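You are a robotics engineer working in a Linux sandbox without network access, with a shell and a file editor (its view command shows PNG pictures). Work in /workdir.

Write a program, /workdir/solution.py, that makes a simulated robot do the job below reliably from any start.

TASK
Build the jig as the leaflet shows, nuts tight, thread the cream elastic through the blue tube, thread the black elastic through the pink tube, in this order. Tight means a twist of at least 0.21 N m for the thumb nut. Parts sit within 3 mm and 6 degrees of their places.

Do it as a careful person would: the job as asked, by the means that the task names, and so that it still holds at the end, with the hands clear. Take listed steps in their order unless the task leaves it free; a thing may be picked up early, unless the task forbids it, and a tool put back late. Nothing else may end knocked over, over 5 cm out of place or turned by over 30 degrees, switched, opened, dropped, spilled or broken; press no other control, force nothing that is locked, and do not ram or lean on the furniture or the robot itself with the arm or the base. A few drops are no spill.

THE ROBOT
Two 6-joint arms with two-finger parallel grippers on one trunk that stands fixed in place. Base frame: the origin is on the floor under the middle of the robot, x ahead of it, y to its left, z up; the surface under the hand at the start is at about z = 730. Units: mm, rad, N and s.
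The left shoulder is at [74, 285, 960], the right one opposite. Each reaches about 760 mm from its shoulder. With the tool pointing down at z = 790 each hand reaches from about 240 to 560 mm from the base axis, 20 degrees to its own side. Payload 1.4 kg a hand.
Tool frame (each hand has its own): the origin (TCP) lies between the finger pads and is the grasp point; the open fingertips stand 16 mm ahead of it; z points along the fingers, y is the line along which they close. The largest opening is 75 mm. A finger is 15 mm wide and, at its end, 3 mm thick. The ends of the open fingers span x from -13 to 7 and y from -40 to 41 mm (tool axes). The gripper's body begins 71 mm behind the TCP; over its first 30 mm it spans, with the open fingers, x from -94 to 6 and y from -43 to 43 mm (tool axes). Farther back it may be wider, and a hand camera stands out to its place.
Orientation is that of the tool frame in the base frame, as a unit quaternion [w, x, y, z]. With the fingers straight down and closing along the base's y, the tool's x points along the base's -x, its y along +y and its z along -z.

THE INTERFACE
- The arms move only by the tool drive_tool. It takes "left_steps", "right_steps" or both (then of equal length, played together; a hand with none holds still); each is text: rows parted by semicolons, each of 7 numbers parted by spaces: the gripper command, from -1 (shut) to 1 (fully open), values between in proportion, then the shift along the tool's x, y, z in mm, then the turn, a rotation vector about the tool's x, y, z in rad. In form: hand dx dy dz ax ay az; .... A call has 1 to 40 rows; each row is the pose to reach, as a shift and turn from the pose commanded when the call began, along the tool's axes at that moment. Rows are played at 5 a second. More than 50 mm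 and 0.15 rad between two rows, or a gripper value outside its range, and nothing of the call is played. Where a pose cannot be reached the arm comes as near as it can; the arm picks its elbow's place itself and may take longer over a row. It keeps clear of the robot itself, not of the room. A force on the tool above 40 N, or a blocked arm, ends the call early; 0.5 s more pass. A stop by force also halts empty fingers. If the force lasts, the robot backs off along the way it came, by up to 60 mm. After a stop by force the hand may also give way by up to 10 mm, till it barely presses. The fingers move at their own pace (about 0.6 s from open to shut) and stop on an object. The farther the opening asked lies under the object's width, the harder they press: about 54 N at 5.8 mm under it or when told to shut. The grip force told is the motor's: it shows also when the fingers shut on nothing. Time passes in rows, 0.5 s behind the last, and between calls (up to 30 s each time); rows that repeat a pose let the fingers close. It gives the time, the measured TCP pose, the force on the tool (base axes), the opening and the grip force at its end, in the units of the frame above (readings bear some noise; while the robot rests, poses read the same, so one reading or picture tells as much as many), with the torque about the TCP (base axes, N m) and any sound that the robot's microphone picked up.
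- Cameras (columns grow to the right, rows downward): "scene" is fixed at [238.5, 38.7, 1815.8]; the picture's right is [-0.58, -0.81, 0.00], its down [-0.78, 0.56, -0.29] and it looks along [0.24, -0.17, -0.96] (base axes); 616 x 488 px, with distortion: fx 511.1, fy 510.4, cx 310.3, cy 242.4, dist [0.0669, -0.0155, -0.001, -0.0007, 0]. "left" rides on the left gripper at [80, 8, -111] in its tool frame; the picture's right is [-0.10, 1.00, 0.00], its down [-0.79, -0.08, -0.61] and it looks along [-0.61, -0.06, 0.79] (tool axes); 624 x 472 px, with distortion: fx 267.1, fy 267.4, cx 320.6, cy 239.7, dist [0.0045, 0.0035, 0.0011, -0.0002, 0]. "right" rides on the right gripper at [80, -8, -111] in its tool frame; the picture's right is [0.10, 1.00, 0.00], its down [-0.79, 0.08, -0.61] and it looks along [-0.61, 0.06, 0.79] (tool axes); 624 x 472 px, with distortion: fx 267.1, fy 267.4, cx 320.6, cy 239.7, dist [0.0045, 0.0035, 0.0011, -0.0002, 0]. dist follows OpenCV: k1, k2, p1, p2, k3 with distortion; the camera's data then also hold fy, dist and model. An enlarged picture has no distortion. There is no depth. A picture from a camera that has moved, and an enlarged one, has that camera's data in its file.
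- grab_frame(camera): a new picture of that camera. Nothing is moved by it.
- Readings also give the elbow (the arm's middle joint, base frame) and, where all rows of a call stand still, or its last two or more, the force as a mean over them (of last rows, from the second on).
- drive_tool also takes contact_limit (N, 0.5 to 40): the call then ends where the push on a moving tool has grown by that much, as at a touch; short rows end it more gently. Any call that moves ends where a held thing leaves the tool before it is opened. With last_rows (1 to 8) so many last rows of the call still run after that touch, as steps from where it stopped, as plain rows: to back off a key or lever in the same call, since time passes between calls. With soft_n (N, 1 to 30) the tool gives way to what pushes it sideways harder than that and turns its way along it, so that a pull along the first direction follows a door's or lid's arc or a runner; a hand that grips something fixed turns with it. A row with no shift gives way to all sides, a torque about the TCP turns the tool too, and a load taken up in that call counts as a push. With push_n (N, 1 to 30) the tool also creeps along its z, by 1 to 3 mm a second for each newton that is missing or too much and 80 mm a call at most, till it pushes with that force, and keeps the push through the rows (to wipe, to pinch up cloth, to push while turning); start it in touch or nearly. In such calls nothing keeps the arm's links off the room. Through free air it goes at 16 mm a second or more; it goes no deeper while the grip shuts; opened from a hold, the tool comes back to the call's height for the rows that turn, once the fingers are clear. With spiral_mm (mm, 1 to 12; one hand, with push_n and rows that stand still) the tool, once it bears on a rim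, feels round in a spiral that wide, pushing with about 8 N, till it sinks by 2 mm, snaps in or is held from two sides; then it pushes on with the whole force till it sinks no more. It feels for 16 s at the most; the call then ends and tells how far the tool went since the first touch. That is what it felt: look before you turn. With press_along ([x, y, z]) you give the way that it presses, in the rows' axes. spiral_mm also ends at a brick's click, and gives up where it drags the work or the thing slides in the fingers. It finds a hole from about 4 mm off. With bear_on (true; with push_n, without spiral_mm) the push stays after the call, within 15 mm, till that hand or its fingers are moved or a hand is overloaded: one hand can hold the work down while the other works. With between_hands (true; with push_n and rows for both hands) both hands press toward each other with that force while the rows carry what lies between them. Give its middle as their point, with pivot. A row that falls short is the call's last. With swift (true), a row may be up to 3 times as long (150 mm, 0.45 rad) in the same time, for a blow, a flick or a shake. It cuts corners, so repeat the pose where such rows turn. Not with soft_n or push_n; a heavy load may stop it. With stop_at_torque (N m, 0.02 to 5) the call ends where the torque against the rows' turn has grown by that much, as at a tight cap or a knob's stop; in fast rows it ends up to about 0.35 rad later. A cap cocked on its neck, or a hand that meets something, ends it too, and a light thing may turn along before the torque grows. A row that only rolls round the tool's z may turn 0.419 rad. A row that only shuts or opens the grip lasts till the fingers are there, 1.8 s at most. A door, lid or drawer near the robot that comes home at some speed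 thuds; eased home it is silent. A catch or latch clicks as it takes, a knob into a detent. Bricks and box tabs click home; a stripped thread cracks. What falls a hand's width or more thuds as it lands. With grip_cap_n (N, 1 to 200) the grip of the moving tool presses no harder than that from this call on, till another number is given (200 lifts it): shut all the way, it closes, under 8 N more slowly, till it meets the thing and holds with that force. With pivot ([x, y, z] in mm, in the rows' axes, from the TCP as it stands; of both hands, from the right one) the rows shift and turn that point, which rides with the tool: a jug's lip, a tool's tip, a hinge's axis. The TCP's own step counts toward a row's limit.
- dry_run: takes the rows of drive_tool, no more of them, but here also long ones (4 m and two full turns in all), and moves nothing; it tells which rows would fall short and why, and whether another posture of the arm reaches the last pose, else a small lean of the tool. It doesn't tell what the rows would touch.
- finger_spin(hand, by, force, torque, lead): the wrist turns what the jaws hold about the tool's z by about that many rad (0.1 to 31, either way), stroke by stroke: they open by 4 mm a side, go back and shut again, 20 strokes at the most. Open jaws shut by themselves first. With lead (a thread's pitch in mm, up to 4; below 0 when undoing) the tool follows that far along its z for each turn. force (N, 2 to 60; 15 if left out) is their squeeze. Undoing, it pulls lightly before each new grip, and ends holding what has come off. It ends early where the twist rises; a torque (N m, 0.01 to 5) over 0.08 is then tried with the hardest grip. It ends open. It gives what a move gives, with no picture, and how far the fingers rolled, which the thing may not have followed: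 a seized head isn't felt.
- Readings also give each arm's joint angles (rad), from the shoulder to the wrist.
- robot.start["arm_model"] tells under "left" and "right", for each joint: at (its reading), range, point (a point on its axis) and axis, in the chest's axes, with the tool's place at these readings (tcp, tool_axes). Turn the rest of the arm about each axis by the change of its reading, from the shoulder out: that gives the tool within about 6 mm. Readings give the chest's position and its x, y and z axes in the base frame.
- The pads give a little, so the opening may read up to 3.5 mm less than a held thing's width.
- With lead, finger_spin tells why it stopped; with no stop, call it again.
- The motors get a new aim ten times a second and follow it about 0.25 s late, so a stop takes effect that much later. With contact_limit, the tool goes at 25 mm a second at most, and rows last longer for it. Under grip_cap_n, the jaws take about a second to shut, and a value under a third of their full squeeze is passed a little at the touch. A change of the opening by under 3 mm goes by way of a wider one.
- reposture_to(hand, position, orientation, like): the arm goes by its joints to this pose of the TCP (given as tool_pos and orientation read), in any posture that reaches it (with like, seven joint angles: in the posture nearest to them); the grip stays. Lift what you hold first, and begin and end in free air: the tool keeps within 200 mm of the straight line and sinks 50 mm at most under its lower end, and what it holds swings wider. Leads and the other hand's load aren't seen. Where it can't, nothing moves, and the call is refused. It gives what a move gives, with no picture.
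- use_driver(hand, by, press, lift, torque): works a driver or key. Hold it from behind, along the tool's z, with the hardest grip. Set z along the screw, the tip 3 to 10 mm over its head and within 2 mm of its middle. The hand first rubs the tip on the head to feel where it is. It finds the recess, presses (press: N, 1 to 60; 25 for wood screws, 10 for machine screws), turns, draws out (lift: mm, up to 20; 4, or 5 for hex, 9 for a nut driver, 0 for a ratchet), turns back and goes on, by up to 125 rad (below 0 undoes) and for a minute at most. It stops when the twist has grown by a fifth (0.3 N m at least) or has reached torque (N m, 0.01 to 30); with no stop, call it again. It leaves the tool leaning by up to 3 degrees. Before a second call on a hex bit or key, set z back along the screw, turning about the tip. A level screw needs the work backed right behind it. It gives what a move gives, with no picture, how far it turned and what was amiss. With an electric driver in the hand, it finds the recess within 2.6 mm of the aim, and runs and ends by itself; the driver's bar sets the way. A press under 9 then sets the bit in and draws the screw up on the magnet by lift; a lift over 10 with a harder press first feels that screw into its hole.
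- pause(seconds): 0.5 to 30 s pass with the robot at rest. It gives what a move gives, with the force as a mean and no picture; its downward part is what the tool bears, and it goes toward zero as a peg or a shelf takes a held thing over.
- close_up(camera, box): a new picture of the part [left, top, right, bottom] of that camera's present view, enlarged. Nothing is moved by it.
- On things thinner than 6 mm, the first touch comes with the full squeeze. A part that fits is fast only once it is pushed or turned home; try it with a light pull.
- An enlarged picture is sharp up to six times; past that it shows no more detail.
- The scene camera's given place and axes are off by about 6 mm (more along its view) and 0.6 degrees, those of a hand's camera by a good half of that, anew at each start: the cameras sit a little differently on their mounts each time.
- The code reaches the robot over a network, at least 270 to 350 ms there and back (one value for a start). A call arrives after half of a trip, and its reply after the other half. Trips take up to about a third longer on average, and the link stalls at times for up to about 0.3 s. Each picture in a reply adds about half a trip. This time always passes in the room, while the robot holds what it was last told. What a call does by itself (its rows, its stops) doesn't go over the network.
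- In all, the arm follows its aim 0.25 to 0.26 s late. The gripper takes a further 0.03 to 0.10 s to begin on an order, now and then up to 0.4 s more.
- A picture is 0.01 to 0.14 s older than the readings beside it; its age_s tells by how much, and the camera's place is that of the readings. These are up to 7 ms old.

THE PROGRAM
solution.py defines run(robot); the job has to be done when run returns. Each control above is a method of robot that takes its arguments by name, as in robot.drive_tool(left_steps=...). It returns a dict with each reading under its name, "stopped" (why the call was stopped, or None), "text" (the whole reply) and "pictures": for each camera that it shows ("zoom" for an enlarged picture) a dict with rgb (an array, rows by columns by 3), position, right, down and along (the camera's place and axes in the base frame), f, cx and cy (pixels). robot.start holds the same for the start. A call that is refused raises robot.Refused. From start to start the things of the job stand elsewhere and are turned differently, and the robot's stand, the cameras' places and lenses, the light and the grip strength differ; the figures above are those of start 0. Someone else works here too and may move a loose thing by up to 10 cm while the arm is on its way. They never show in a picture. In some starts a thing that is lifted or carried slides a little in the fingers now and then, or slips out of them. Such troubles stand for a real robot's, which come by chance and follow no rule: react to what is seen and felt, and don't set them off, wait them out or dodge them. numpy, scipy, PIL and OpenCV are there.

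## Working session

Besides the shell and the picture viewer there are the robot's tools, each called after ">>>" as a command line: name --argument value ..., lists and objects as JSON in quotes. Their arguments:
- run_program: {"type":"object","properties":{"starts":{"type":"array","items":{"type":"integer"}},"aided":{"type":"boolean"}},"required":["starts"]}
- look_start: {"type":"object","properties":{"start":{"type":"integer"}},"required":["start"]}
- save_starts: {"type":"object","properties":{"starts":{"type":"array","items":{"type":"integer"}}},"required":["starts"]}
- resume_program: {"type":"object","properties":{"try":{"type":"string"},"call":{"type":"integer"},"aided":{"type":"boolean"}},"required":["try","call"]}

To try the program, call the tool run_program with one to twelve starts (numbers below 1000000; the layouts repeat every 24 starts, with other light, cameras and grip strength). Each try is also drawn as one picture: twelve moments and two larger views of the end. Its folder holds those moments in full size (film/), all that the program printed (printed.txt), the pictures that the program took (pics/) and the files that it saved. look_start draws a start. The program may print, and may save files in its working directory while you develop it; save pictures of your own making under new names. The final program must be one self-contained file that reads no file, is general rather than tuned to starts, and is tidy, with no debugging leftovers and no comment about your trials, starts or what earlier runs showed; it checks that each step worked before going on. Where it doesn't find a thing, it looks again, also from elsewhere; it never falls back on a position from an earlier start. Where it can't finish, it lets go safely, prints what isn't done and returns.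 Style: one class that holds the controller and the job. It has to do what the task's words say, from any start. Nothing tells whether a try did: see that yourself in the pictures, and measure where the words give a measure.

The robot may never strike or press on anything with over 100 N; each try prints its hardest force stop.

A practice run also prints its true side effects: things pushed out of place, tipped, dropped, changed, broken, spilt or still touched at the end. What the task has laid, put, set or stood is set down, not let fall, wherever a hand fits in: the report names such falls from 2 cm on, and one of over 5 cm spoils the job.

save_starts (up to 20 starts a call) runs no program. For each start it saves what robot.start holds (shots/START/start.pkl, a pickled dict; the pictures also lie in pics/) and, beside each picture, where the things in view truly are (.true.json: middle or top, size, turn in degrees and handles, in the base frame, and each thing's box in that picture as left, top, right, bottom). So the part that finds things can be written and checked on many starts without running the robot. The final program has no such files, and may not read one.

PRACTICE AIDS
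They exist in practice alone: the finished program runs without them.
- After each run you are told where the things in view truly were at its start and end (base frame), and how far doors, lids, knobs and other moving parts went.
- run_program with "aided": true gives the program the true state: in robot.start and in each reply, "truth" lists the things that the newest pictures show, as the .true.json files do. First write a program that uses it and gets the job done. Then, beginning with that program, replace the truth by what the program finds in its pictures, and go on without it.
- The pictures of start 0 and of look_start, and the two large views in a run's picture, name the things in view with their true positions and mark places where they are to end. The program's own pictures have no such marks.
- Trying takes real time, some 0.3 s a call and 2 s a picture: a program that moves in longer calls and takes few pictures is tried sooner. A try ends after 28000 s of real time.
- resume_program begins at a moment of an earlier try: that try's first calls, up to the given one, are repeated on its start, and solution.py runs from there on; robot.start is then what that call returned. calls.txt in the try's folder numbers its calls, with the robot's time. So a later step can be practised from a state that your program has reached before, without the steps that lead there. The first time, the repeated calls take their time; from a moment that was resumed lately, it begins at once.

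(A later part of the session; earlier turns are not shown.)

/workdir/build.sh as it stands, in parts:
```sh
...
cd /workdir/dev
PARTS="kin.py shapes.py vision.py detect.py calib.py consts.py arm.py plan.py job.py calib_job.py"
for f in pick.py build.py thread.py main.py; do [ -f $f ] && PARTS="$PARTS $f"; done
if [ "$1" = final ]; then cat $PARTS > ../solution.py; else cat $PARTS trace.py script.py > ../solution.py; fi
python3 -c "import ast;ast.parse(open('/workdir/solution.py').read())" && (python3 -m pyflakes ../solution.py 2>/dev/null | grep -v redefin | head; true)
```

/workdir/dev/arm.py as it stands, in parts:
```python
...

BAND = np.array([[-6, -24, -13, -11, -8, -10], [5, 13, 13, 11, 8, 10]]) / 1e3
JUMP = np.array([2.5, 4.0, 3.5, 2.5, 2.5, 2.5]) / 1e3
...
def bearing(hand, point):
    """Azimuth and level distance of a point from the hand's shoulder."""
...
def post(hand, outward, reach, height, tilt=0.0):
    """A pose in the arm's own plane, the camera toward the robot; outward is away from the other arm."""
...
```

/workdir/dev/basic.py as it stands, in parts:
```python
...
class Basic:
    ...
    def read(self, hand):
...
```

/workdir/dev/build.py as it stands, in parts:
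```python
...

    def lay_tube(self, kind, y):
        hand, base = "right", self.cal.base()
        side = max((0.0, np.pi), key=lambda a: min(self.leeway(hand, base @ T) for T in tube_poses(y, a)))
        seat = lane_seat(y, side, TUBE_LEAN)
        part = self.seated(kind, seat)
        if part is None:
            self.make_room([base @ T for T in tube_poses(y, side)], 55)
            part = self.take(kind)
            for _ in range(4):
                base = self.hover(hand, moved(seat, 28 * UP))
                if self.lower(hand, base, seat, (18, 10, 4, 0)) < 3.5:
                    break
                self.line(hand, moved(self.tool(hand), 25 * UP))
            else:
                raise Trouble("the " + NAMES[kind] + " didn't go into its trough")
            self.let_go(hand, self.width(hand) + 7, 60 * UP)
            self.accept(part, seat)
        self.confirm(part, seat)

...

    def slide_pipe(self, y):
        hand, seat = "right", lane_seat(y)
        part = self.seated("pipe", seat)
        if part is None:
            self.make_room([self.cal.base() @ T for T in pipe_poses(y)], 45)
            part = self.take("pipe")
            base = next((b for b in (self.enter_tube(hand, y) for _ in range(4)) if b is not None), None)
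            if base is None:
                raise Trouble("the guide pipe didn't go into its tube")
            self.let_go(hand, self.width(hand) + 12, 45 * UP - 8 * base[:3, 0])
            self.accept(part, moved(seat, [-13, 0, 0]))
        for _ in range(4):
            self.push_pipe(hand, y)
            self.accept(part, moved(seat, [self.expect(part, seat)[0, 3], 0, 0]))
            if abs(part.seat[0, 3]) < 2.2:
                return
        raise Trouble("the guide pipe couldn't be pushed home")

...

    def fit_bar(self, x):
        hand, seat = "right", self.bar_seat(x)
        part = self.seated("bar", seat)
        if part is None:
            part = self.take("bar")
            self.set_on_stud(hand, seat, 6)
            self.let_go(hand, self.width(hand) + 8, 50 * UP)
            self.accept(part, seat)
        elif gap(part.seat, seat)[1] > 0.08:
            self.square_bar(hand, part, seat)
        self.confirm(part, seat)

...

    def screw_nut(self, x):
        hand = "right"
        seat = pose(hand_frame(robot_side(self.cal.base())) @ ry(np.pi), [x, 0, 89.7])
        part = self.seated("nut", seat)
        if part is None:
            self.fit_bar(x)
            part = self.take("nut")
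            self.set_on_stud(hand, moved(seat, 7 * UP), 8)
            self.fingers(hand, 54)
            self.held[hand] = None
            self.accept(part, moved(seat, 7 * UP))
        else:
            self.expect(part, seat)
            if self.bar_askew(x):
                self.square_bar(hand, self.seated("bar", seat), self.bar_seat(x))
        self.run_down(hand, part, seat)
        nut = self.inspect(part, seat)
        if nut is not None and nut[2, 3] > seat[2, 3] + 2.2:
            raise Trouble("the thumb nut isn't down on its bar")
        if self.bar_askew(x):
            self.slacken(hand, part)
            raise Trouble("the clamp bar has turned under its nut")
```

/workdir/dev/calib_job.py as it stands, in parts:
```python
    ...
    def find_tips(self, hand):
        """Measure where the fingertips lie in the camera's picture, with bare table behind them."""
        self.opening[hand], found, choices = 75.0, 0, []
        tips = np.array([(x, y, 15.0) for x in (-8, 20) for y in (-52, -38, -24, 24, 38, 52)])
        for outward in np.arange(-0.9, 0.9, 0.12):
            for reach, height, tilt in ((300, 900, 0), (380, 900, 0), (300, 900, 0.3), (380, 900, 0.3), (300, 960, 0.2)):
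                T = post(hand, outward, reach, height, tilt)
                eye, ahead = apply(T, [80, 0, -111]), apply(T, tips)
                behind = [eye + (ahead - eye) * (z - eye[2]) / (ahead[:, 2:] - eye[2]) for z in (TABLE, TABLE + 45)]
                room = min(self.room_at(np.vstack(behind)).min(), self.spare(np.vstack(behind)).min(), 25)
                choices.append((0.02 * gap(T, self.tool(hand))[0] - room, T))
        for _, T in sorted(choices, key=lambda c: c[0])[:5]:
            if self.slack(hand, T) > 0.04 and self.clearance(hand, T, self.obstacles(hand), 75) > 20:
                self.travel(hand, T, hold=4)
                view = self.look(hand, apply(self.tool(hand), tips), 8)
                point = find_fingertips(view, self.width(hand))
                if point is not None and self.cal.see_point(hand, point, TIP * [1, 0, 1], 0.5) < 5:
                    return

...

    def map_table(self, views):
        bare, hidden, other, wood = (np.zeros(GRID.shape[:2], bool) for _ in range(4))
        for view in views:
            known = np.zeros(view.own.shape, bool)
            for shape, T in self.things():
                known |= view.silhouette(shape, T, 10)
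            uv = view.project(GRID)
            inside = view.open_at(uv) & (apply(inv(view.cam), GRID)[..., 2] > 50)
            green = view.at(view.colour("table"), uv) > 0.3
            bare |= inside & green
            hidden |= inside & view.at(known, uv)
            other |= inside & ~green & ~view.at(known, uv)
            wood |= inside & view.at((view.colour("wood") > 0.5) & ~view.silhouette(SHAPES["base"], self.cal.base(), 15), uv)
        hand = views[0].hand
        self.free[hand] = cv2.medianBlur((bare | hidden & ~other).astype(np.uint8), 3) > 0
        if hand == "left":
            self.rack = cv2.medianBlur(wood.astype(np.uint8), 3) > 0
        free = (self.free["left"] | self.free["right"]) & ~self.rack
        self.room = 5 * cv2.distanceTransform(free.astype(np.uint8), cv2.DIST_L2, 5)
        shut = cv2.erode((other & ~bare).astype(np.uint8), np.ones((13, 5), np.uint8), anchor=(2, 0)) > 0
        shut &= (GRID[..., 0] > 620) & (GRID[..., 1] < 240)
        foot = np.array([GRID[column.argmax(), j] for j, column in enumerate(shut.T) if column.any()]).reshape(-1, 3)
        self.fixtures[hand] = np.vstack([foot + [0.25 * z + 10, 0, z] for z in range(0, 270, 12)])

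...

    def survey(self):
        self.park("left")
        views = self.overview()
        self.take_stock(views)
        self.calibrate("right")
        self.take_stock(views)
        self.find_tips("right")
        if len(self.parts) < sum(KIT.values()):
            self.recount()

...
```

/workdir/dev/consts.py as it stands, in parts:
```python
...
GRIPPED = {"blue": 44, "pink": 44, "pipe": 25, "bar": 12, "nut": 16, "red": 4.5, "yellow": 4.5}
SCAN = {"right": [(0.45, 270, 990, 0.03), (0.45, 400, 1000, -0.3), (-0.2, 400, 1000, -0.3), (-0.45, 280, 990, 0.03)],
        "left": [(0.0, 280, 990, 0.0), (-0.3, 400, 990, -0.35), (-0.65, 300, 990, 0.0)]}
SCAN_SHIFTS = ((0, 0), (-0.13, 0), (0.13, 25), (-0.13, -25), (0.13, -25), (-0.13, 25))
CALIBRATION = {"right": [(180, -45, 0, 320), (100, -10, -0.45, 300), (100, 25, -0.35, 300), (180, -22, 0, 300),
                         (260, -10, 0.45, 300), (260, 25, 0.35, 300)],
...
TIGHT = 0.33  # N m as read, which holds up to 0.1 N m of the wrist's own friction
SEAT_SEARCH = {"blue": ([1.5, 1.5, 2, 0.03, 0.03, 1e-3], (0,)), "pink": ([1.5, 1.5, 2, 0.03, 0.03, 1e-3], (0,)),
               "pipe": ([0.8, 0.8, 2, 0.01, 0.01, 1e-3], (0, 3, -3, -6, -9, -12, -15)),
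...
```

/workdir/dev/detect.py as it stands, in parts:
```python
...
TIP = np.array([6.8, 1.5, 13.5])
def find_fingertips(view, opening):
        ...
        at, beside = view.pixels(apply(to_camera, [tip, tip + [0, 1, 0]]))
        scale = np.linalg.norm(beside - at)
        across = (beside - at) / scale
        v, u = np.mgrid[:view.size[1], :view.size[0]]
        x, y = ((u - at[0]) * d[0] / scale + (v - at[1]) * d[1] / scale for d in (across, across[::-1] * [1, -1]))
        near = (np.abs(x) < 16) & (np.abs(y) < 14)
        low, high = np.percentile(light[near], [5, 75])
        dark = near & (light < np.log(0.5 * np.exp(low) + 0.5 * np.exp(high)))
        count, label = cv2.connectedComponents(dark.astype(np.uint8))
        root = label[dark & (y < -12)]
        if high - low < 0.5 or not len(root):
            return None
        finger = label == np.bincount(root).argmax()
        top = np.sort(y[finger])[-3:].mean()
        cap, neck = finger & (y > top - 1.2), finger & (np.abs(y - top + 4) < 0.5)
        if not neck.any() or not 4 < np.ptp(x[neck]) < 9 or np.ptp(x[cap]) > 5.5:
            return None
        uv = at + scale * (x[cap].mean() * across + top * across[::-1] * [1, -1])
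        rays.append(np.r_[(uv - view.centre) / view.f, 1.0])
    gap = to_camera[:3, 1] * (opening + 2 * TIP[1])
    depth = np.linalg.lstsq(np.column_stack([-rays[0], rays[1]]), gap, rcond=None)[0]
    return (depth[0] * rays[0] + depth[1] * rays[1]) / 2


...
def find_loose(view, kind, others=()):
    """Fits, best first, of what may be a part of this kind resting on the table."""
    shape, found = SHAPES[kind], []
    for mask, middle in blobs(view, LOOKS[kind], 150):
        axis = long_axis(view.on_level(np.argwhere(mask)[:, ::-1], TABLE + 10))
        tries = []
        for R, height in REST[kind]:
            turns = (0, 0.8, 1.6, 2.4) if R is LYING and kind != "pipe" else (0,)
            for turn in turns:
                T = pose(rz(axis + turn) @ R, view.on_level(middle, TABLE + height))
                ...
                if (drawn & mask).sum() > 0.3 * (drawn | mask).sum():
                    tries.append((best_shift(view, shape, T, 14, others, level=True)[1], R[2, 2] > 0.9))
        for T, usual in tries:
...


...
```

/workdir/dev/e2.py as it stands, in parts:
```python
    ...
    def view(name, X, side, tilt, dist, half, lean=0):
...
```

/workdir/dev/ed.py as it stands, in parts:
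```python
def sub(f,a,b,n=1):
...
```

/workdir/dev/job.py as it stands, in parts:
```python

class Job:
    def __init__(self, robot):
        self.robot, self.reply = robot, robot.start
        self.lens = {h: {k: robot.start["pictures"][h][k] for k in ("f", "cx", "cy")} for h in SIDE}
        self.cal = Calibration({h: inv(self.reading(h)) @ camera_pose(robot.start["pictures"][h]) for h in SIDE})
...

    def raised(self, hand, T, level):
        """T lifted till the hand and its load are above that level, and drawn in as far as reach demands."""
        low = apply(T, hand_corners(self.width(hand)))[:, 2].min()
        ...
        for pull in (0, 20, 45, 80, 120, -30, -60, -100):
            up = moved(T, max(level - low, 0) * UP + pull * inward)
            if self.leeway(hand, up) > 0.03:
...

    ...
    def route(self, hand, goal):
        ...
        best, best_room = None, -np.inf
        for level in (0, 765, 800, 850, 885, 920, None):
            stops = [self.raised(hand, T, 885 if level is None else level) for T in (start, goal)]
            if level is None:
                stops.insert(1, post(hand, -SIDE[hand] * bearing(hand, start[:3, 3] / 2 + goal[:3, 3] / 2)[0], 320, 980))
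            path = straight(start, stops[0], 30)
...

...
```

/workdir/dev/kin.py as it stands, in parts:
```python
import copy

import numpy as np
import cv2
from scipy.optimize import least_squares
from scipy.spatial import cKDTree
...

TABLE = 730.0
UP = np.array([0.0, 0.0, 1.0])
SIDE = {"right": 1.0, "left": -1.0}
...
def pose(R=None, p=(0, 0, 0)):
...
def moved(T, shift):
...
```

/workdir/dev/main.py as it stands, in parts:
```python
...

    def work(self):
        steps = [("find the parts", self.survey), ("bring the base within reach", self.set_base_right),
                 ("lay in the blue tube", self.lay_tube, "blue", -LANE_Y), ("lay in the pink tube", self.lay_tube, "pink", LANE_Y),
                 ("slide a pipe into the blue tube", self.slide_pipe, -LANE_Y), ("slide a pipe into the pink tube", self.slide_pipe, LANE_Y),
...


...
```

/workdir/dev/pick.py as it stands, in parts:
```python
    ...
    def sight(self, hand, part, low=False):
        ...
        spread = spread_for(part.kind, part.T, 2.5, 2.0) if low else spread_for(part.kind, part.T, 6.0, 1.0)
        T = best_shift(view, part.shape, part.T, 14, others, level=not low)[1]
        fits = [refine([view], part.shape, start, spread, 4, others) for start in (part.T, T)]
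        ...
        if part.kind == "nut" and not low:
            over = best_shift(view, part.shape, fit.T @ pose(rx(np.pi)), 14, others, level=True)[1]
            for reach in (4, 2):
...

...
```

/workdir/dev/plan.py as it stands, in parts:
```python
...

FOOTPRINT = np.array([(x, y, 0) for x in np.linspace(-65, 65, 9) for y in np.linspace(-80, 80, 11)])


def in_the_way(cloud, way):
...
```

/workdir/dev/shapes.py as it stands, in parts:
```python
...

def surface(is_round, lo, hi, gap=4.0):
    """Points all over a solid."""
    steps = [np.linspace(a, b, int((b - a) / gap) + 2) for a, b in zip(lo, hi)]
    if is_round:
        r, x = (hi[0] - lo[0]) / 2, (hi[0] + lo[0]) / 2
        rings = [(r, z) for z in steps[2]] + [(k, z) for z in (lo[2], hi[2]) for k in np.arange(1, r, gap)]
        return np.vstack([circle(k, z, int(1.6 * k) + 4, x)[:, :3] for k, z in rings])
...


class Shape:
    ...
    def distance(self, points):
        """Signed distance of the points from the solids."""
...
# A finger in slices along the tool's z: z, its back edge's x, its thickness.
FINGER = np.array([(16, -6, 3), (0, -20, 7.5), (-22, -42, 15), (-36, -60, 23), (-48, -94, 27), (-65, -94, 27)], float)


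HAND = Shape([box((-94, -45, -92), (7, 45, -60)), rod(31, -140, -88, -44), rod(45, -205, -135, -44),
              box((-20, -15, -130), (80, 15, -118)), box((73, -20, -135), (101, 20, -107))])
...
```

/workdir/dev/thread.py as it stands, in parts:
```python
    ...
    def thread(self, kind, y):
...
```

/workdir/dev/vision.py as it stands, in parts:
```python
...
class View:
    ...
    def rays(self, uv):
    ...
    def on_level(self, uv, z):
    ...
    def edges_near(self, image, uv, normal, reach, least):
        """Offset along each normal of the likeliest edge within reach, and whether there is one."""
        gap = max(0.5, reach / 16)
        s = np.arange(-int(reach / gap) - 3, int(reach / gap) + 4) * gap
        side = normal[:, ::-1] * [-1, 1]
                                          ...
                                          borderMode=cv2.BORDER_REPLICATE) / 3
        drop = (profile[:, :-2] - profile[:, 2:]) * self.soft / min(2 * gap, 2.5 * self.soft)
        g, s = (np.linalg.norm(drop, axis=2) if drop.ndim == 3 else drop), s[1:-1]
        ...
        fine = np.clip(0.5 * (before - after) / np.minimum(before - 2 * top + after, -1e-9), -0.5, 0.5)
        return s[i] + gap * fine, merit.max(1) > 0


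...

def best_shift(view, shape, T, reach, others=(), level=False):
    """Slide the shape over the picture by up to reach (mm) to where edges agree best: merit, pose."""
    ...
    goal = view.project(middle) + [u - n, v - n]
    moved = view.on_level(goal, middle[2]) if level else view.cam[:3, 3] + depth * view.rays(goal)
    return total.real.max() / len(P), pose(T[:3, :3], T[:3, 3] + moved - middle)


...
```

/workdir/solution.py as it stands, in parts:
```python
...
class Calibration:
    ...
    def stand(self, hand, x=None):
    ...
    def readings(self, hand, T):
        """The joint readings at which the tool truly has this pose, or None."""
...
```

```bash
cd /workdir/dev; cat thread.py
```

```text
    # ------------------------------------------------------------ taking a bodkin

    def spot_bodkin(self, hand, kind):
        """Look the table over for a bodkin. Gives it as a part, roughly placed."""
        for attempt in range(3):
            views, found = self.scan(hand, *SCAN_SHIFTS[attempt]), []
            for view in views:
                spots = view.on_level(np.argwhere(view.own >= 0)[:, ::-1], TABLE + 5).reshape(*view.own.shape, 3)
                region = (np.abs(spots[..., :2] - [470, -150]) < [250, 520]).all(2)
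                streak = find_streak(view, kind, region, view.cam[2, 3] - TABLE + 30)
                if streak is not None:
                    tip, rear = sorted(view.on_level(streak[0], TABLE + 5), key=lambda p: p[1])
                    found.append((abs(np.linalg.norm(tip - rear) - 150), pose(rz(azimuth(tip - rear)), (tip + rear) / 2)))
            short, T = min(found, key=lambda f: f[0], default=(np.inf, None))
            if short < (25, 60, 110)[attempt]:
                self.parts = [p for p in self.parts if p.kind != kind] + [Part(kind, T)]
                self.map_table(views)
                return self.parts[-1]
        raise Trouble("the " + NAMES[kind] + " wasn't found")

    def streak_of(self, view, part, T, leeway, frame=np.eye(4)):
        """The bodkin's streak near T, in a view that is posed in that frame."""
        for nut in self.of_kind("nut") if part.kind == "yellow" else ():
            view.own |= view.silhouette(nut.shape, inv(frame) @ nut.T, 4)
        depths = apply(inv(view.cam) @ T, [[75, 0, 0], [-75, 0, 0]])[:, 2]
        return find_streak(view, part.kind, view.silhouette(part.shape, T, leeway), np.maximum(depths, 80))

    def measure_bodkin(self, hand, part):
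        """Fix a lying bodkin's pose from aside and from above. Gives the last view, or None."""
        sightings, ahead, others = [], 0.5, self.things(part)
        for steep in (0.7, 1.35):
            sides = [azimuth(part.T[:3, 0]) + s * np.pi / 2 for s in (-1, 1)]
            toward = min(sides, key=lambda a: heading(a) @ heading(bearing(hand, part.T[:3, 3])[0]))
            self.viewpoint(hand, part.T[:3, 3], 230, toward, steep)
            view = self.look(hand, apply(part.T, part.shape.corners), 45)
            streak = self.streak_of(view, part, part.T, 45)
            if streak is None:
                return None
            sightings.append((view, streak[0]))
            part.T, misfit = fit_bodkin(sightings, part.T, [30, 30, 8, 0.1, 0.4], 0, others, 1.5)
            ahead += tip_ahead(view, part.T, streak)
            say("bodkin", part.T, np.degrees([azimuth(part.T[:3, 0]), part.T[2, 0]]), "misfit", misfit, "slimmer", ahead)
        low = -75 * np.sign(part.T[2, 0])
        heights = apply(part.T, [[low, 0, 0], [-low, 0, 0]])[:, 2] - TABLE
        if heights[0] < 8.5:
            flat = heights[1] < 10.5
            T = pose(rz(azimuth(part.T[:3, 0])), part.T[:3, 3]) if flat else part.T
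            T = moved(T, (TABLE + 2.5 - apply(T, [low, 0, 0])[2]) * UP)
            part.T = fit_bodkin(sightings, T, [30, 30, 0.01, 1e-4 if flat else 0.1, 0.4], low, others, 1.5)[0]
        if ahead < 0:
            part.T = part.T @ pose(rz(np.pi))
        return view if misfit < 4 else None

    def bodkin_grasp(self, hand, part, view, places, tilts, turns=(0.0,)):
        """The best way to pinch the bodkin with the fingertips' corners, at one of these places along it and
        with the camera toward its rear, turned by one of turns: tool pose and opening, or None."""
        T, points, ranked = part.T, self.obstacles(hand, part), []
        pitch, wood, bare = np.arcsin(T[2, 0]), view.colour("wood"), view.colour("table")
        for place, place_cost in places:
            touch = apply(T, [place, 0, 0])
            touch[2] = max(TABLE - 1.5, touch[2] - 8.5)
            for turn in turns:
                skew = abs(wrap(turn, np.pi))
                for opening in np.array([26, 17]) + 25 * skew:
                    for tilt in tilts:
                        R = hand_frame(azimuth(T[:3, 0]) + np.pi + turn, np.clip(tilt - pitch * np.cos(turn), -0.85, 0.3))
                        G = pose(R, touch - R @ [7 * (tilt < -0.1), 0, 16])
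                        reach = min(self.slack(hand, moved(G, z * UP)) for z in (0, 45))
                        if reach < 0.06:
                            continue
                        feet = np.array([touch + x * heading(azimuth(R[:, 0])) + s * y * R[:, 1]
                                         for x in np.arange(-13, 12, 3.0) for s in (-1, 1)
                                         for y in np.arange(opening / 2 - 2, opening / 2 + 9, 2.0)])
                        uv = view.project(np.column_stack([feet[:, :2], np.full(len(feet), TABLE + 8)]))
                        blocked = (view.at(wood, uv) > 0.5).mean() * (touch[2] < TABLE + 14)
                        cost = place_cost + 100 * blocked + 12 * (view.at(bare, uv) < 0.3).mean() + 4 * skew
                        if blocked < 0.05:
                            ranked.append((cost + (opening < 20) - 10 * min(reach, 0.25), G, opening))
        for _, G, opening in sorted(ranked, key=lambda r: r[0]):
            if min(self.clearance(hand, moved(G, z * UP), points, opening, TABLE - 20) for z in (0, 20, 40)) > 4:
                return G, opening
        return None

    def pinch(self, hand, part, grasp):
        """Take the bodkin up, once a look from over the grasp shows it still there. Out of a pipe it is drawn back."""
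        G, self.opening[hand] = grasp
        before = part.T
        self.travel(hand, moved(G, 42 * UP), hold=3)
        view = self.look(hand, apply(part.T, part.shape.corners), 15)
        streak = self.streak_of(view, part, part.T, 14)
        if streak is None:
            return False
        part.T, misfit = fit_bodkin([(view, streak[0])], part.T, [3, 6, 0.5, 0.002, 0.05], -75, self.things(part), 1.5)
        say("pinch", untwist(inv(before) @ part.T) * [1, 1, 1, 57, 57, 57], "misfit", misfit)
        if misfit > 5 or gap(before, part.T)[0] > 12:
            return False
        G = pose(G[:3, :3], np.r_[apply(part.T @ inv(before), G[:3, 3])[:2], G[2, 3]])
        tips = [apply(inv(self.lane(y)) @ part.T, [75, 0, 0]) for y in (-LANE_Y, LANE_Y)]
        depth = max(tip[0] + 58 if np.hypot(*tip[1:]) < 18 else 0 for tip in tips)
        return self.close_on(hand, part, G, -depth * part.T[:3, 0] if depth > 0 else 30 * UP)

    def handy_spot(self, hand, part):
        """A bare spot near by for the held bodkin, turned as far as may be to how the left hand takes it. Or None."""
        points, ranked = self.obstacles(hand), []
        low = apply(inv(self.in_hand[hand]), [0, 0, 16])[2]
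        for x in range(300, 540, 20):
            for y in range(-40, 220, 20):
                for yaw in np.radians(np.arange(-180, 180, 20)):
                    T = pose(rz(yaw), [x, y, TABLE + max(2.5, -low)])
                    line = apply(T, [(s, 0, 0) for s in range(-90, 80, 15)])
                    room, askew = min(self.room_at(line).min(), 30), max(abs(wrap(yaw + np.radians(70))) - 0.55, 0)
                    if room >= 15:
                        cost = 0.1 * gap(T, part.T)[0] + 10 * gap(T, part.T)[1] - room
                        cost += 15 * sum(gap(T, earlier)[0] < 40 for earlier in self.laid)
                        if askew:
                            cost += 40 + 30 * askew + 0.3 * max(bearing(hand, T[:3, 3])[1] - 420, 0)
                        ranked.append((cost, askew, T, line))
        for _, askew, T, line in sorted(ranked, key=lambda r: r[0]):
            G, again = T @ inv(self.in_hand[hand]), T @ pose(hand_frame(np.pi, -0.75), [-70, 0, 15])
            if (min(self.slack(hand, G), self.slack(hand, moved(G, 40 * UP))) > 0.06 and (askew or self.slack(hand, again) > 0.25)
                    and self.spare(line, part).min() > 25 and self.clearance(hand, G, points, 30, TABLE - 20) > 8):
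                self.laid.append(T)
                return T
        return None

    def take_bodkin(self, kind, tilt):
        """Take the bodkin by its rear end with the left hand, so that it lies level when the hand has that tilt."""
        hand = "left"
        if self.held[hand]:
            self.put_down(hand)
        part = (self.of_kind(kind) or [None])[0]
        for _ in range(10):
            part = part or self.spot_bodkin(hand, kind)
            view = self.measure_bodkin(hand, part)
            if view is None:
                part = None
                continue
            grasp = self.bodkin_grasp(hand, part, view, [(-63, 0), (-66, 1), (-60, 1)], [tilt], (0, -0.15, 0.15))
            if grasp is not None:
                if self.pinch(hand, part, grasp):
                    return part
                continue
            turns = [a + b for a in (0, np.pi) for b in (0, -0.3, 0.3, -0.6, 0.6, -0.9, 0.9)]
            grasp = self.bodkin_grasp(hand, part, view, [(x, abs(x + 20) / 40) for x in range(-65, 56, 15)],
                                      [0, -0.3, -0.6, -0.85], turns)
            if grasp is None:
                if not self.rake(hand, part):
                    raise Trouble("the " + NAMES[kind] + " can't be reached")
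                part = None
            elif self.pinch(hand, part, grasp):
                self.put_down(hand)
        raise Trouble("the " + NAMES[kind] + " couldn't be taken up")

    # ------------------------------------------------------------ threading

    def lane(self, y):
        """The middle of a pipe, with x along it from the left hand's end to the right hand's."""
        B = self.cal.base()
        return B @ pose(rz(exit_side(B)), [0, y, AXIS_Z])

    def lane_view(self, y, points, steep=None):
        """The right camera's view of the jig and these points, posed in the lane's axes by the base itself.
        Without steep, from where the hand is."""
        L = self.lane(y)
        points = np.vstack([apply(self.cal.base(), SHAPES["base"].corners), apply(L, points)])
        if steep is not None:
            along, across = apply(inv(L), points)[:, 0], apply(inv(L), self.cal.base()[:3, 3])[1]
            target = apply(L, [(along.min() + along.max()) / 2, across, -15])
            toward = azimuth(self.cal.base()[:3, 0]) + robot_side(self.cal.base())
            self.viewpoint("right", target, max(250, np.ptp(along)), toward, steep)
        view = self.look("right", points, 22)
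        base = self.base_in(view, 0.3)
        if base is None:
            self.look_at_base(doubt=1.0)
            raise Trouble("the jig wasn't seen where it had been")
        view.cam = inv(base @ inv(self.cal.base()) @ self.lane(y)) @ view.cam
        return view

    def watch_bodkin(self, part, y, guess, spread, steeps, ends):
        """The bodkin's pose in the lane's axes, by its tip or by both ends, or None where it isn't seen."""
        jig = [(self.jig(), inv(self.lane(y)) @ self.cal.base())]
        shown = [[85, 0, 0], [-85 if ends > 1 or guess[0, 3] > 0 else -15, 0, 0]]
        sightings = []
        for steep in steeps:
            view = self.lane_view(y, apply(guess, shown), steep)
            ahead = guess @ pose(None, [40 * (0 < guess[0, 3] < 60), 0, 0])
            streak = self.streak_of(view, part, ahead, 4 * spread[1] + 4, self.lane(y))
            if streak is None:
                return None
            sightings.append((view, streak[0]))
        T, misfit = fit_bodkin(sightings, guess, spread, 60, jig, 0.5, ends)
        say("watch", apply(T, [75, 0, 0]), np.degrees([azimuth(T[:3, 0]), T[2, 0]]), "was", apply(guess, [75, 0, 0]), "misfit", misfit)
        return T if misfit < 3 else None

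    def aim_bodkin(self, part, y):
        """Bring the held bodkin onto the pipe's axis, its tip just short of the mouth, guided by the right camera."""
        hand = "left"
        self.travel(hand, self.lane(y) @ pose(None, [-150, 0, 8]) @ inv(self.in_hand[hand]))
        wanted, spread, steeps = pose(None, [-130, 0, 0]), [8, 6, 8, 0.08, 0.04], (1.3, 0.55)
        for _ in range(5):
            self.check_hold(hand)
            guess = inv(self.lane(y)) @ self.tool(hand) @ self.in_hand[hand]
            seen = self.watch_bodkin(part, y, guess, spread, steeps, 1)
            if seen is None and len(steeps) > 1:
                break
            if seen is not None:
                self.in_hand[hand] = inv(self.tool(hand)) @ self.lane(y) @ seen
                off = np.linalg.norm(apply(seen, [[75, 0, 0], [0, 0, 0]])[:, 1:], axis=1)
                if off[0] < 3 and off[1] < 4:
                    return
            if seen is None or len(steeps) == 1 and gap(seen, guess)[0] > 4:
                spread, steeps = [8, 6, 8, 0.08, 0.04], (1.3, 0.55)
                continue
            G = self.lane(y) @ wanted @ inv(self.in_hand[hand])
            self.line(hand, G, step=10, hold=3)
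            self.settle(hand, G, point=apply(self.in_hand[hand], [50, 0, 0]), weights=np.eye(3) - 0.8 * np.outer(*[self.lane(y)[:3, 0]] * 2))
            spread, steeps = [3, 2, 3, 0.03, 0.01], (None,)
        raise Trouble("the " + NAMES[part.kind] + " couldn't be aimed at the pipe")

    def push_bodkin(self, y):
        """Push the aimed bodkin along the pipe. Where it catches, it is drawn back: False."""
        hand = "left"
        L, points = self.lane(y), self.obstacles(hand)
        start = (inv(L) @ self.tool(hand) @ self.in_hand[hand])[0, 3]
        way = [L @ pose(None, [x, 0, -1.5]) @ inv(self.in_hand[hand]) for x in np.arange(start, 12, 2.0)]
        way = [G for G in way if hand_distance(apply(inv(G), points), self.width(hand)).min() > 2]
        first = [way[1], way[1]]
        for leg in np.array_split(way, 5):
            done, first = self.follow(hand, first + list(leg[::-4][::-1]), hold=3), []
            self.check_hold(hand)
            short = (leg[-1][:3, 3] - self.tool(hand)[:3, 3]) @ L[:3, 0]
            say("pushed", inv(L) @ self.tool(hand) @ self.in_hand[hand], "short", short, np.array(self.reply["left_contact_force"]))
            if not done or short > 9:
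                self.line(hand, moved(way[0], -15 * L[:3, 0]))
                return False
        return True

    def feed(self, kind, y):
        """Push the bodkin into the pipe with the left hand till its tip stands out at the far end."""
        hand = "left"
        self.park("right")
        tilt = max((-0.68, -0.62, -0.74, -0.8), key=lambda t: min(
            0.25, *(self.slack(hand, self.lane(y) @ pose(hand_frame(np.pi, t), [x, 0, 10])) for x in (-225, -60))))
        part = self.take_bodkin(kind, tilt)
        for _ in range(3):
            self.aim_bodkin(part, y)
            self.travel("right", post("right", 0.1, 290, 960), hold=0)
            if self.push_bodkin(y):
                self.nod(hand, 4)
                self.let_go(hand, 22, 45 * UP - 45 * self.lane(y)[:3, 0])
                return self.fed.add(kind)
        raise Trouble("the " + NAMES[kind] + " didn't go into the pipe")

    def draw(self, part, y):
        """Take the bodkin where it stands out, draw the elastic through and lay the bodkin down."""
        hand, goal = "right", pose(None, [175, 0, 3 - AXIS_Z])
        for _ in range(5):
            guess = inv(self.lane(y)) @ part.T
            inside = guess[0, 3] < 40
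            if inside:
                guess = pose(None, [guess[0, 3], 0, -7])
            seen = self.watch_bodkin(part, y, guess, [20, 2, 1.5, 0.02, 0.02] if inside else [40, 10, 15, 0.25, 0.2],
                                     (1.2, 0.55), 1 if inside else 2)
            if inside and (seen is None or seen[0, 3] < -8):
                self.fed.remove(part.kind)
                raise Trouble("the " + NAMES[part.kind] + " doesn't stand out of the pipe")
            if seen is None:
                part = self.spot_bodkin(hand, part.kind)
                continue
            part.T = self.lane(y) @ seen
            if seen[0, 3] > 150:
                return
            along, grasps = self.lane(y) if seen[0, 3] < 80 else part.T, []
            for farther in (0, 3, 6, 9):
                place = max(57 - seen[0, 3], -20) + farther
                for tilt in (0.1, 0, -0.1, -0.2) if place < 60 or not farther else ():
                    R = hand_frame(azimuth(-along[:3, 0]), tilt - np.arcsin(along[2, 0]))
                    G = pose(R, apply(part.T, [place, 0, 0]) - R @ [0, 0, 9])
                    G = moved(G, max(TABLE + 15 - G[2, 3], 0) * UP)
                    if self.slack(hand, self.lane(y) @ moved(goal, 8 * UP) @ inv(part.T) @ G) > 0.04:
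                        grasps.append((G, 23, 10 * abs(tilt) + 0.5 * farther))
            choice = self.best_grasp(hand, grasps, self.obstacles(hand, part), 60)
            if choice is None or choice[0] < 1:
                raise Trouble("the " + NAMES[part.kind] + " can't be reached")
            _, G, self.opening[hand] = choice
            grip = inv(self.lane(y)) @ G
            self.travel(hand, moved(G, 60 * UP), hold=3)
            view = self.lane_view(y, apply(seen, [[85, 0, 0]]))
            L = self.cal.camera(hand, view.joints) @ inv(view.cam)
            L = level(L, self.lane(y))
            part.T = L @ seen
            if self.close_on(hand, part, L @ grip, 2 * UP):
                low = max(-apply(inv(self.in_hand[hand]), [0, 0, 16])[2], 0)
                way = [pose(None, [x, 0, -3]) for x in np.arange(seen[0, 3] + 8, 135, 14.0)]
                way += straight(way[-1] if way else seen, moved(goal, (low - 3) * UP), 12)
                self.follow(hand, [L @ T @ inv(self.in_hand[hand]) for T in way], touching=True, hold=3)
                self.check_hold(hand)
                self.let_go(hand, 26, 60 * UP)
        raise Trouble("the " + NAMES[part.kind] + " couldn't be drawn through")

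    def thread(self, kind, y):
        if not self.calibrated["left"]:
            self.park("right")
            self.calibrate("left")
            self.find_tips("left")
        if kind not in self.fed:
            self.feed(kind, y)
        self.park("left")
        self.draw(self.of_kind(kind)[0], y)
        ends = {-60, 60}
        for steep in (1.3, 1.0, 0.7):
            view = self.lane_view(y, [[-130, 0, -58], [130, 0, -58]], steep)
            say("strands", *[strand_at(view, x) for x in (-60, 60)])
            ends = {x for x in ends if strand_at(view, x) < 0.2}
            if not ends:
                return
        raise Trouble("the elastic isn't seen at both ends of its pipe")
```

```bash
cd /workdir && rm -rf tmp/dev_bak && cp -r dev tmp/dev_bak && cd dev && python3 - <<'E'
from ed import *
sub('kin.py','import copy\n\nimport numpy as np\nimport cv2\n','''"""Builds the threading jig and threads both elastics.

The right arm finds the parts with its hand camera, slides the base within reach of both arms, lays in the tubes
(blue at the FRONT label), slides the guide pipes through them, sets the bars and thumb nuts on the studs and
tightens the nuts. The left arm then pushes each bodkin into its pipe, and the right arm draws it through.
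Parts are located by fitting their edges to the pictures, and each sight of the base corrects the arm's readings.

Units are mm and rad. Poses are 4 x 4 matrices, in the robot's base frame unless told otherwise.
"""
import copy

import cv2
import numpy as np
''')
sub('kin.py','TABLE = 730.0\n','# ---------------------------------------------------------------- geometry and the arms\' kinematics\n\nTABLE = 730.0\n')
sub('shapes.py','def surface(is_round, lo, hi, gap=4.0):','def surface(is_round, lo, hi, pitch=4.0):')
sub('shapes.py','int((b - a) / gap) + 2','int((b - a) / pitch) + 2')
sub('shapes.py','np.arange(1, r, gap)','np.arange(1, r, pitch)')
sub('shapes.py','''(-65, -94, 27)], float)


HAND''','''(-65, -94, 27)], float)
HAND''')
sub('vision.py','''        gap = max(0.5, reach / 16)
        s = np.arange(-int(reach / gap) - 3, int(reach / gap) + 4) * gap''','''        pitch = max(0.5, reach / 16)
        s = np.arange(-int(reach / pitch) - 3, int(reach / pitch) + 4) * pitch''')
sub('vision.py','min(2 * gap, 2.5','min(2 * pitch, 2.5')
sub('vision.py','return s[i] + gap * fine','return s[i] + pitch * fine')
sub('vision.py','''    moved = view.on_level(goal, middle[2]) if level else view.cam[:3, 3] + depth * view.rays(goal)
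    return total.real.max() / len(P), pose(T[:3, :3], T[:3, 3] + moved - middle)''','''    spot = view.on_level(goal, middle[2]) if keep_height else view.cam[:3, 3] + depth * view.rays(goal)
    return total.real.max() / len(P), moved(T, spot - middle)''')
sub('vision.py','others=(), level=False):','others=(), keep_height=False):')
sub('detect.py','others, level=True)[1], R[2, 2]','others, keep_height=True)[1], R[2, 2]')
sub('pick.py','others, level=not low)','others, keep_height=not low)')
sub('pick.py','14, others, level=True)[1]','14, others, keep_height=True)[1]')
sub('detect.py','''    gap = to_camera[:3, 1] * (opening + 2 * TIP[1])
    depth = np.linalg.lstsq(np.column_stack([-rays[0], rays[1]]), gap, rcond=None)[0]''','''    apart = to_camera[:3, 1] * (opening + 2 * TIP[1])
    depth = np.linalg.lstsq(np.column_stack([-rays[0], rays[1]]), apart, rcond=None)[0]''')
sub('detect.py','count, label = cv2.connectedComponents(dark.astype(np.uint8))','label = cv2.connectedComponents(dark.astype(np.uint8))[1]')
sub('job.py','''    def raised(self, hand, T, level):
        """T lifted till the hand and its load are above that level''','''    def raised(self, hand, T, height):
        """T lifted till the hand and its load are above that height''')
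sub('job.py','max(level - low, 0)','max(height - low, 0)')
sub('job.py','''        for level in (0, 765, 800, 850, 885, 920, None):
            stops = [self.raised(hand, T, 885 if level is None else level) for T in (start, goal)]
            if level is None:
                stops.insert(1, post(hand, -SIDE[hand] * bearing(hand, start[:3, 3] / 2 + goal[:3, 3] / 2)[0], 320, 980))''','''        for height in (0, 765, 800, 850, 885, 920, None):
            stops = [self.raised(hand, T, 885 if height is None else height) for T in (start, goal)]
            if height is None:
                midway = bearing(hand, start[:3, 3] / 2 + goal[:3, 3] / 2)[0]
                stops.insert(1, post(hand, -SIDE[hand] * midway, 320, 980))''')
sub('job.py','''class Job:
''','''class Job:
    """The controller of both arms, and the job. A step raises Trouble where its check fails, and is begun again."""

''')
sub('calib_job.py','self.opening[hand], found, choices = 75.0, 0, []','self.opening[hand], choices = 75.0, []')
sub('calib_job.py','''    def map_table(self, views):
''','''    def map_table(self, views):
        """Note where the table is bare, and where the leaflet and the wooden rack stand."""
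''')
sub('calib_job.py','''    def survey(self):
''','''    def survey(self):
        """Find the base and the loose parts, and calibrate the right arm."""
''')
sub('consts.py','SCAN = {','# Posts that the table is seen from: outward, reach, height, tilt.\nSCAN = {')
sub('consts.py','CALIBRATION = {','# Places that the base is seen from: side and tilt (degrees), lean, distance.\nCALIBRATION = {')
sub('consts.py','SEAT_SEARCH = {','# How far a fitted part may be off its seat: spread of the fit, and shifts along its own z to begin from.\nSEAT_SEARCH = {')
sub('arm.py','BAND = np','# For each joint: how far friction holds it back either way, how far it jumps when it breaks free,\n# and the side from which it is brought to rest.\nBAND = np')
sub('plan.py','''

FOOTPRINT =''','''

FOOTPRINT =''')
sub('build.py','''    def lay_tube(self, kind, y):
''','''    def lay_tube(self, kind, y):
        """Lay the tube into the trough at y."""
''')
sub('build.py','''    def slide_pipe(self, y):
''','''    def slide_pipe(self, y):
        """Slide a guide pipe through the tube at y, from the base's left."""
''')
sub('build.py','''    def fit_bar(self, x):
''','''    def fit_bar(self, x):
        """Set a clamp bar on the stud at x, across both pipes."""
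''')
sub('build.py','''    def screw_nut(self, x):
''','''    def screw_nut(self, x):
        """Set a thumb nut on the stud at x, hub down, and tighten it."""
''')
sub('thread.py','''    def thread(self, kind, y):
''','''    def thread(self, kind, y):
        """Thread that bodkin's elastic through the lane at y, and see that it hangs out of both ends."""
''')
sub('main.py','''    def work(self):
''','''    def work(self):
        """Do the steps in their order, then let go, clear the hands and tell what isn't done."""
''')
E
cd /workdir; cat > dev/strip.py <<'E'
import ast,re
s=open('/workdir/solution.py').read(); L=s.split('\n')
drop=set()
for n in ast.walk(ast.parse(s)):
    if isinstance(n,ast.Expr) and isinstance(n.value,ast.Call) and getattr(n.value.func,'id','')=='say':
        drop|=set(range(n.lineno-1,n.end_lineno))
s='\n'.join(l for i,l in enumerate(L) if i not in drop)
s=re.sub(r'\n{4,}','\n\n\n',s)
ast.parse(s); open('/workdir/solution.py','w').write(s)
E
sed -i 's#then cat $PARTS > ../solution.py; else#then cat $PARTS > ../solution.py; python3 strip.py; else#' build.sh
./build.sh final; grep -n "say\b\|print\|open(\|truth\|import" solution.py; wc -l solution.py; awk 'length>120{print NR": "length}' solution.py | wc -l; python3 -m pyflakes --version; python3 - <<'E'
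import ast,re
s=open('/workdir/solution.py').read(); t=ast.parse(s)
names=[n.name for n in ast.walk(t) if isinstance(n,(ast.FunctionDef,ast.ClassDef))]
for n in t.body:
    if isinstance(n,ast.Assign):
        for x in ast.walk(n.targets[0]):
            if isinstance(x,ast.Name): names.append(x.id)
for n in names:
    if len(re.findall(r'\b'+n+r'\b',s))<2: print('unused',n)
for f in ast.walk(t):
    if isinstance(f,ast.FunctionDef):
        st={x.id for x in ast.walk(f) if isinstance(x,ast.Name) and isinstance(x.ctx,ast.Store)}|{a.arg for a in f.args.args}
        ld={x.id for x in ast.walk(f) if isinstance(x,ast.Name) and isinstance(x.ctx,ast.Load)}
        u=st-ld-{'_','self'}
        if u: print(f.name,u)
for a in set(re.findall(r'self\.(\w+)',s)):
    if len(re.findall(r'\.'+a+r'\b',s))<2 and 'def '+a not in s: print('attr',a)
E
awk 'length>120{print NR": "$0}' solution.py
```

```text
10:import copy
12:import cv2
13:import numpy as np
14:from scipy.optimize import least_squares
15:from scipy.spatial import cKDTree
16:from scipy.spatial.transform import Rotation
2741:        """Do a step. Where it goes wrong, say why: False."""
2745:            print(trouble)
2773:        print("Not done: " + ", ".join(step[0] for step in steps) + "." if steps else "The jig is built and threaded.")
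2777 solution.py
25
unused run
unused RAIL_IN
unused RAIL_OUT
unused ON_TABLE
attr PLAY
766:     tries, tubes = [], [(rider.colour, inv(back)[:3, 3]) for rider, back in shape.riders if rider.colour in ("blue", "pink")]
812:     narrow = [p for p in patches if len(p) > 50 * scale ** 2 and 0.6 < np.sqrt(np.linalg.eigvalsh(np.cov(p.T))[0]) < 4.5]
876:     return strand_across(view, [[(x + np.sign(x) * out, y, -12 - out) for y in np.arange(-30, 30, 0.5)] for out in (0, 4, 8)])
882:     signs = (1, -1) if (pixels[0] - pixels[1]) @ np.subtract(*view.project(apply(T, [[75, 0, 0], [-75, 0, 0]]))) > 0 else (-1, 1)
1278:         return np.vstack(points + [*self.fixtures.values(), apply(other, HAND.cloud[::6]), apply(other, hand_corners(75))])
1457:                 T = look_pose(hand, target, ahead + SIDE[hand] * np.radians(side + aside), np.radians(max(tilt + up, -62)),
1479:             for reach, height, tilt in ((300, 900, 0), (380, 900, 0), (300, 900, 0.3), (380, 900, 0.3), (300, 960, 0.2)):
1531:             wood |= inside & view.at((view.colour("wood") > 0.5) & ~view.silhouette(SHAPES["base"], self.cal.base(), 15), uv)
1829:         self.follow(hand, [moved(rest @ T, 14 * UP) for T in back[::-1]] + [moved(rest @ back[0], z * UP) for z in (6, 0, -4)],
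1853:             if min(self.clearance(hand, moved(G, s), points, 0, TABLE - 3) for s in (35 * UP, 0, 40 * pull, 80 * pull)) > 4:
1918:                     *(self.slack("right", B @ pose(hand_frame(robot_side(B) + a), [s * STUD_X, 0, 135])) for a in (-1, 0, 1)),
1919:                     *(self.leeway("left", B @ pose(hand_frame(azimuth(-d), -0.6), lane - x * d + 75 * UP)) for x in (50, 190)),
1920:                     *(self.leeway("right", B @ pose(hand_frame(azimuth(-d), -0.1), lane + x * d + 62 * UP)) for x in (62, 270)))
2064:                                           (self.tool(hand) @ self.in_hand[hand], self.cal.base() @ seat)]), 45 + 15 * (seat[2, 3] > STUD_TOP))
2102:         for turn, steep in ((1.3, 0.75), (-1.3, 0.8), (0.6, 0.8), (0, 1.0)) if from_aside else ((0, 1.2), (1.0, 1.0), (-1.0, 1.0)):
2180:             self.follow(hand, [base @ at(*s) @ inv(self.in_hand[hand]) for s in stops], touching=True, hold=3, **options)
2187:         self.settle(hand, base @ at(-32, 0) @ inv(self.in_hand[hand]), 1.0, apply(self.in_hand[hand], [0, 0, 44]), tries=2)
2188:         for stops, least in (([], -45), ([(-24, -0.5), (-12, 0)], -18), ([(0, 3, 0.02), (14, 6, 0.04), (31, 6, 0.04)], 26)):
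2424:                     found.append((abs(np.linalg.norm(tip - rear) - 150), pose(rz(azimuth(tip - rear)), (tip + rear) / 2)))
2476:                         R = hand_frame(azimuth(T[:3, 0]) + np.pi + turn, np.clip(tilt - pitch * np.cos(turn), -0.85, 0.3))
2529:             if (min(self.slack(hand, G), self.slack(hand, moved(G, 40 * UP))) > 0.06 and (askew or self.slack(hand, again) > 0.25)
2624:             self.settle(hand, G, point=apply(self.in_hand[hand], [50, 0, 0]), weights=np.eye(3) - 0.8 * np.outer(*[self.lane(y)[:3, 0]] * 2))
2761:                  ("lay in the blue tube", self.lay_tube, "blue", -LANE_Y), ("lay in the pink tube", self.lay_tube, "pink", LANE_Y),
2762:                  ("slide a pipe into the blue tube", self.slide_pipe, -LANE_Y), ("slide a pipe into the pink tube", self.slide_pipe, LANE_Y),
2765:                  ("thread the cream elastic", self.thread, "red", -LANE_Y), ("thread the black elastic", self.thread, "yellow", LANE_Y)]
python3.13: No module named pyflakes
```

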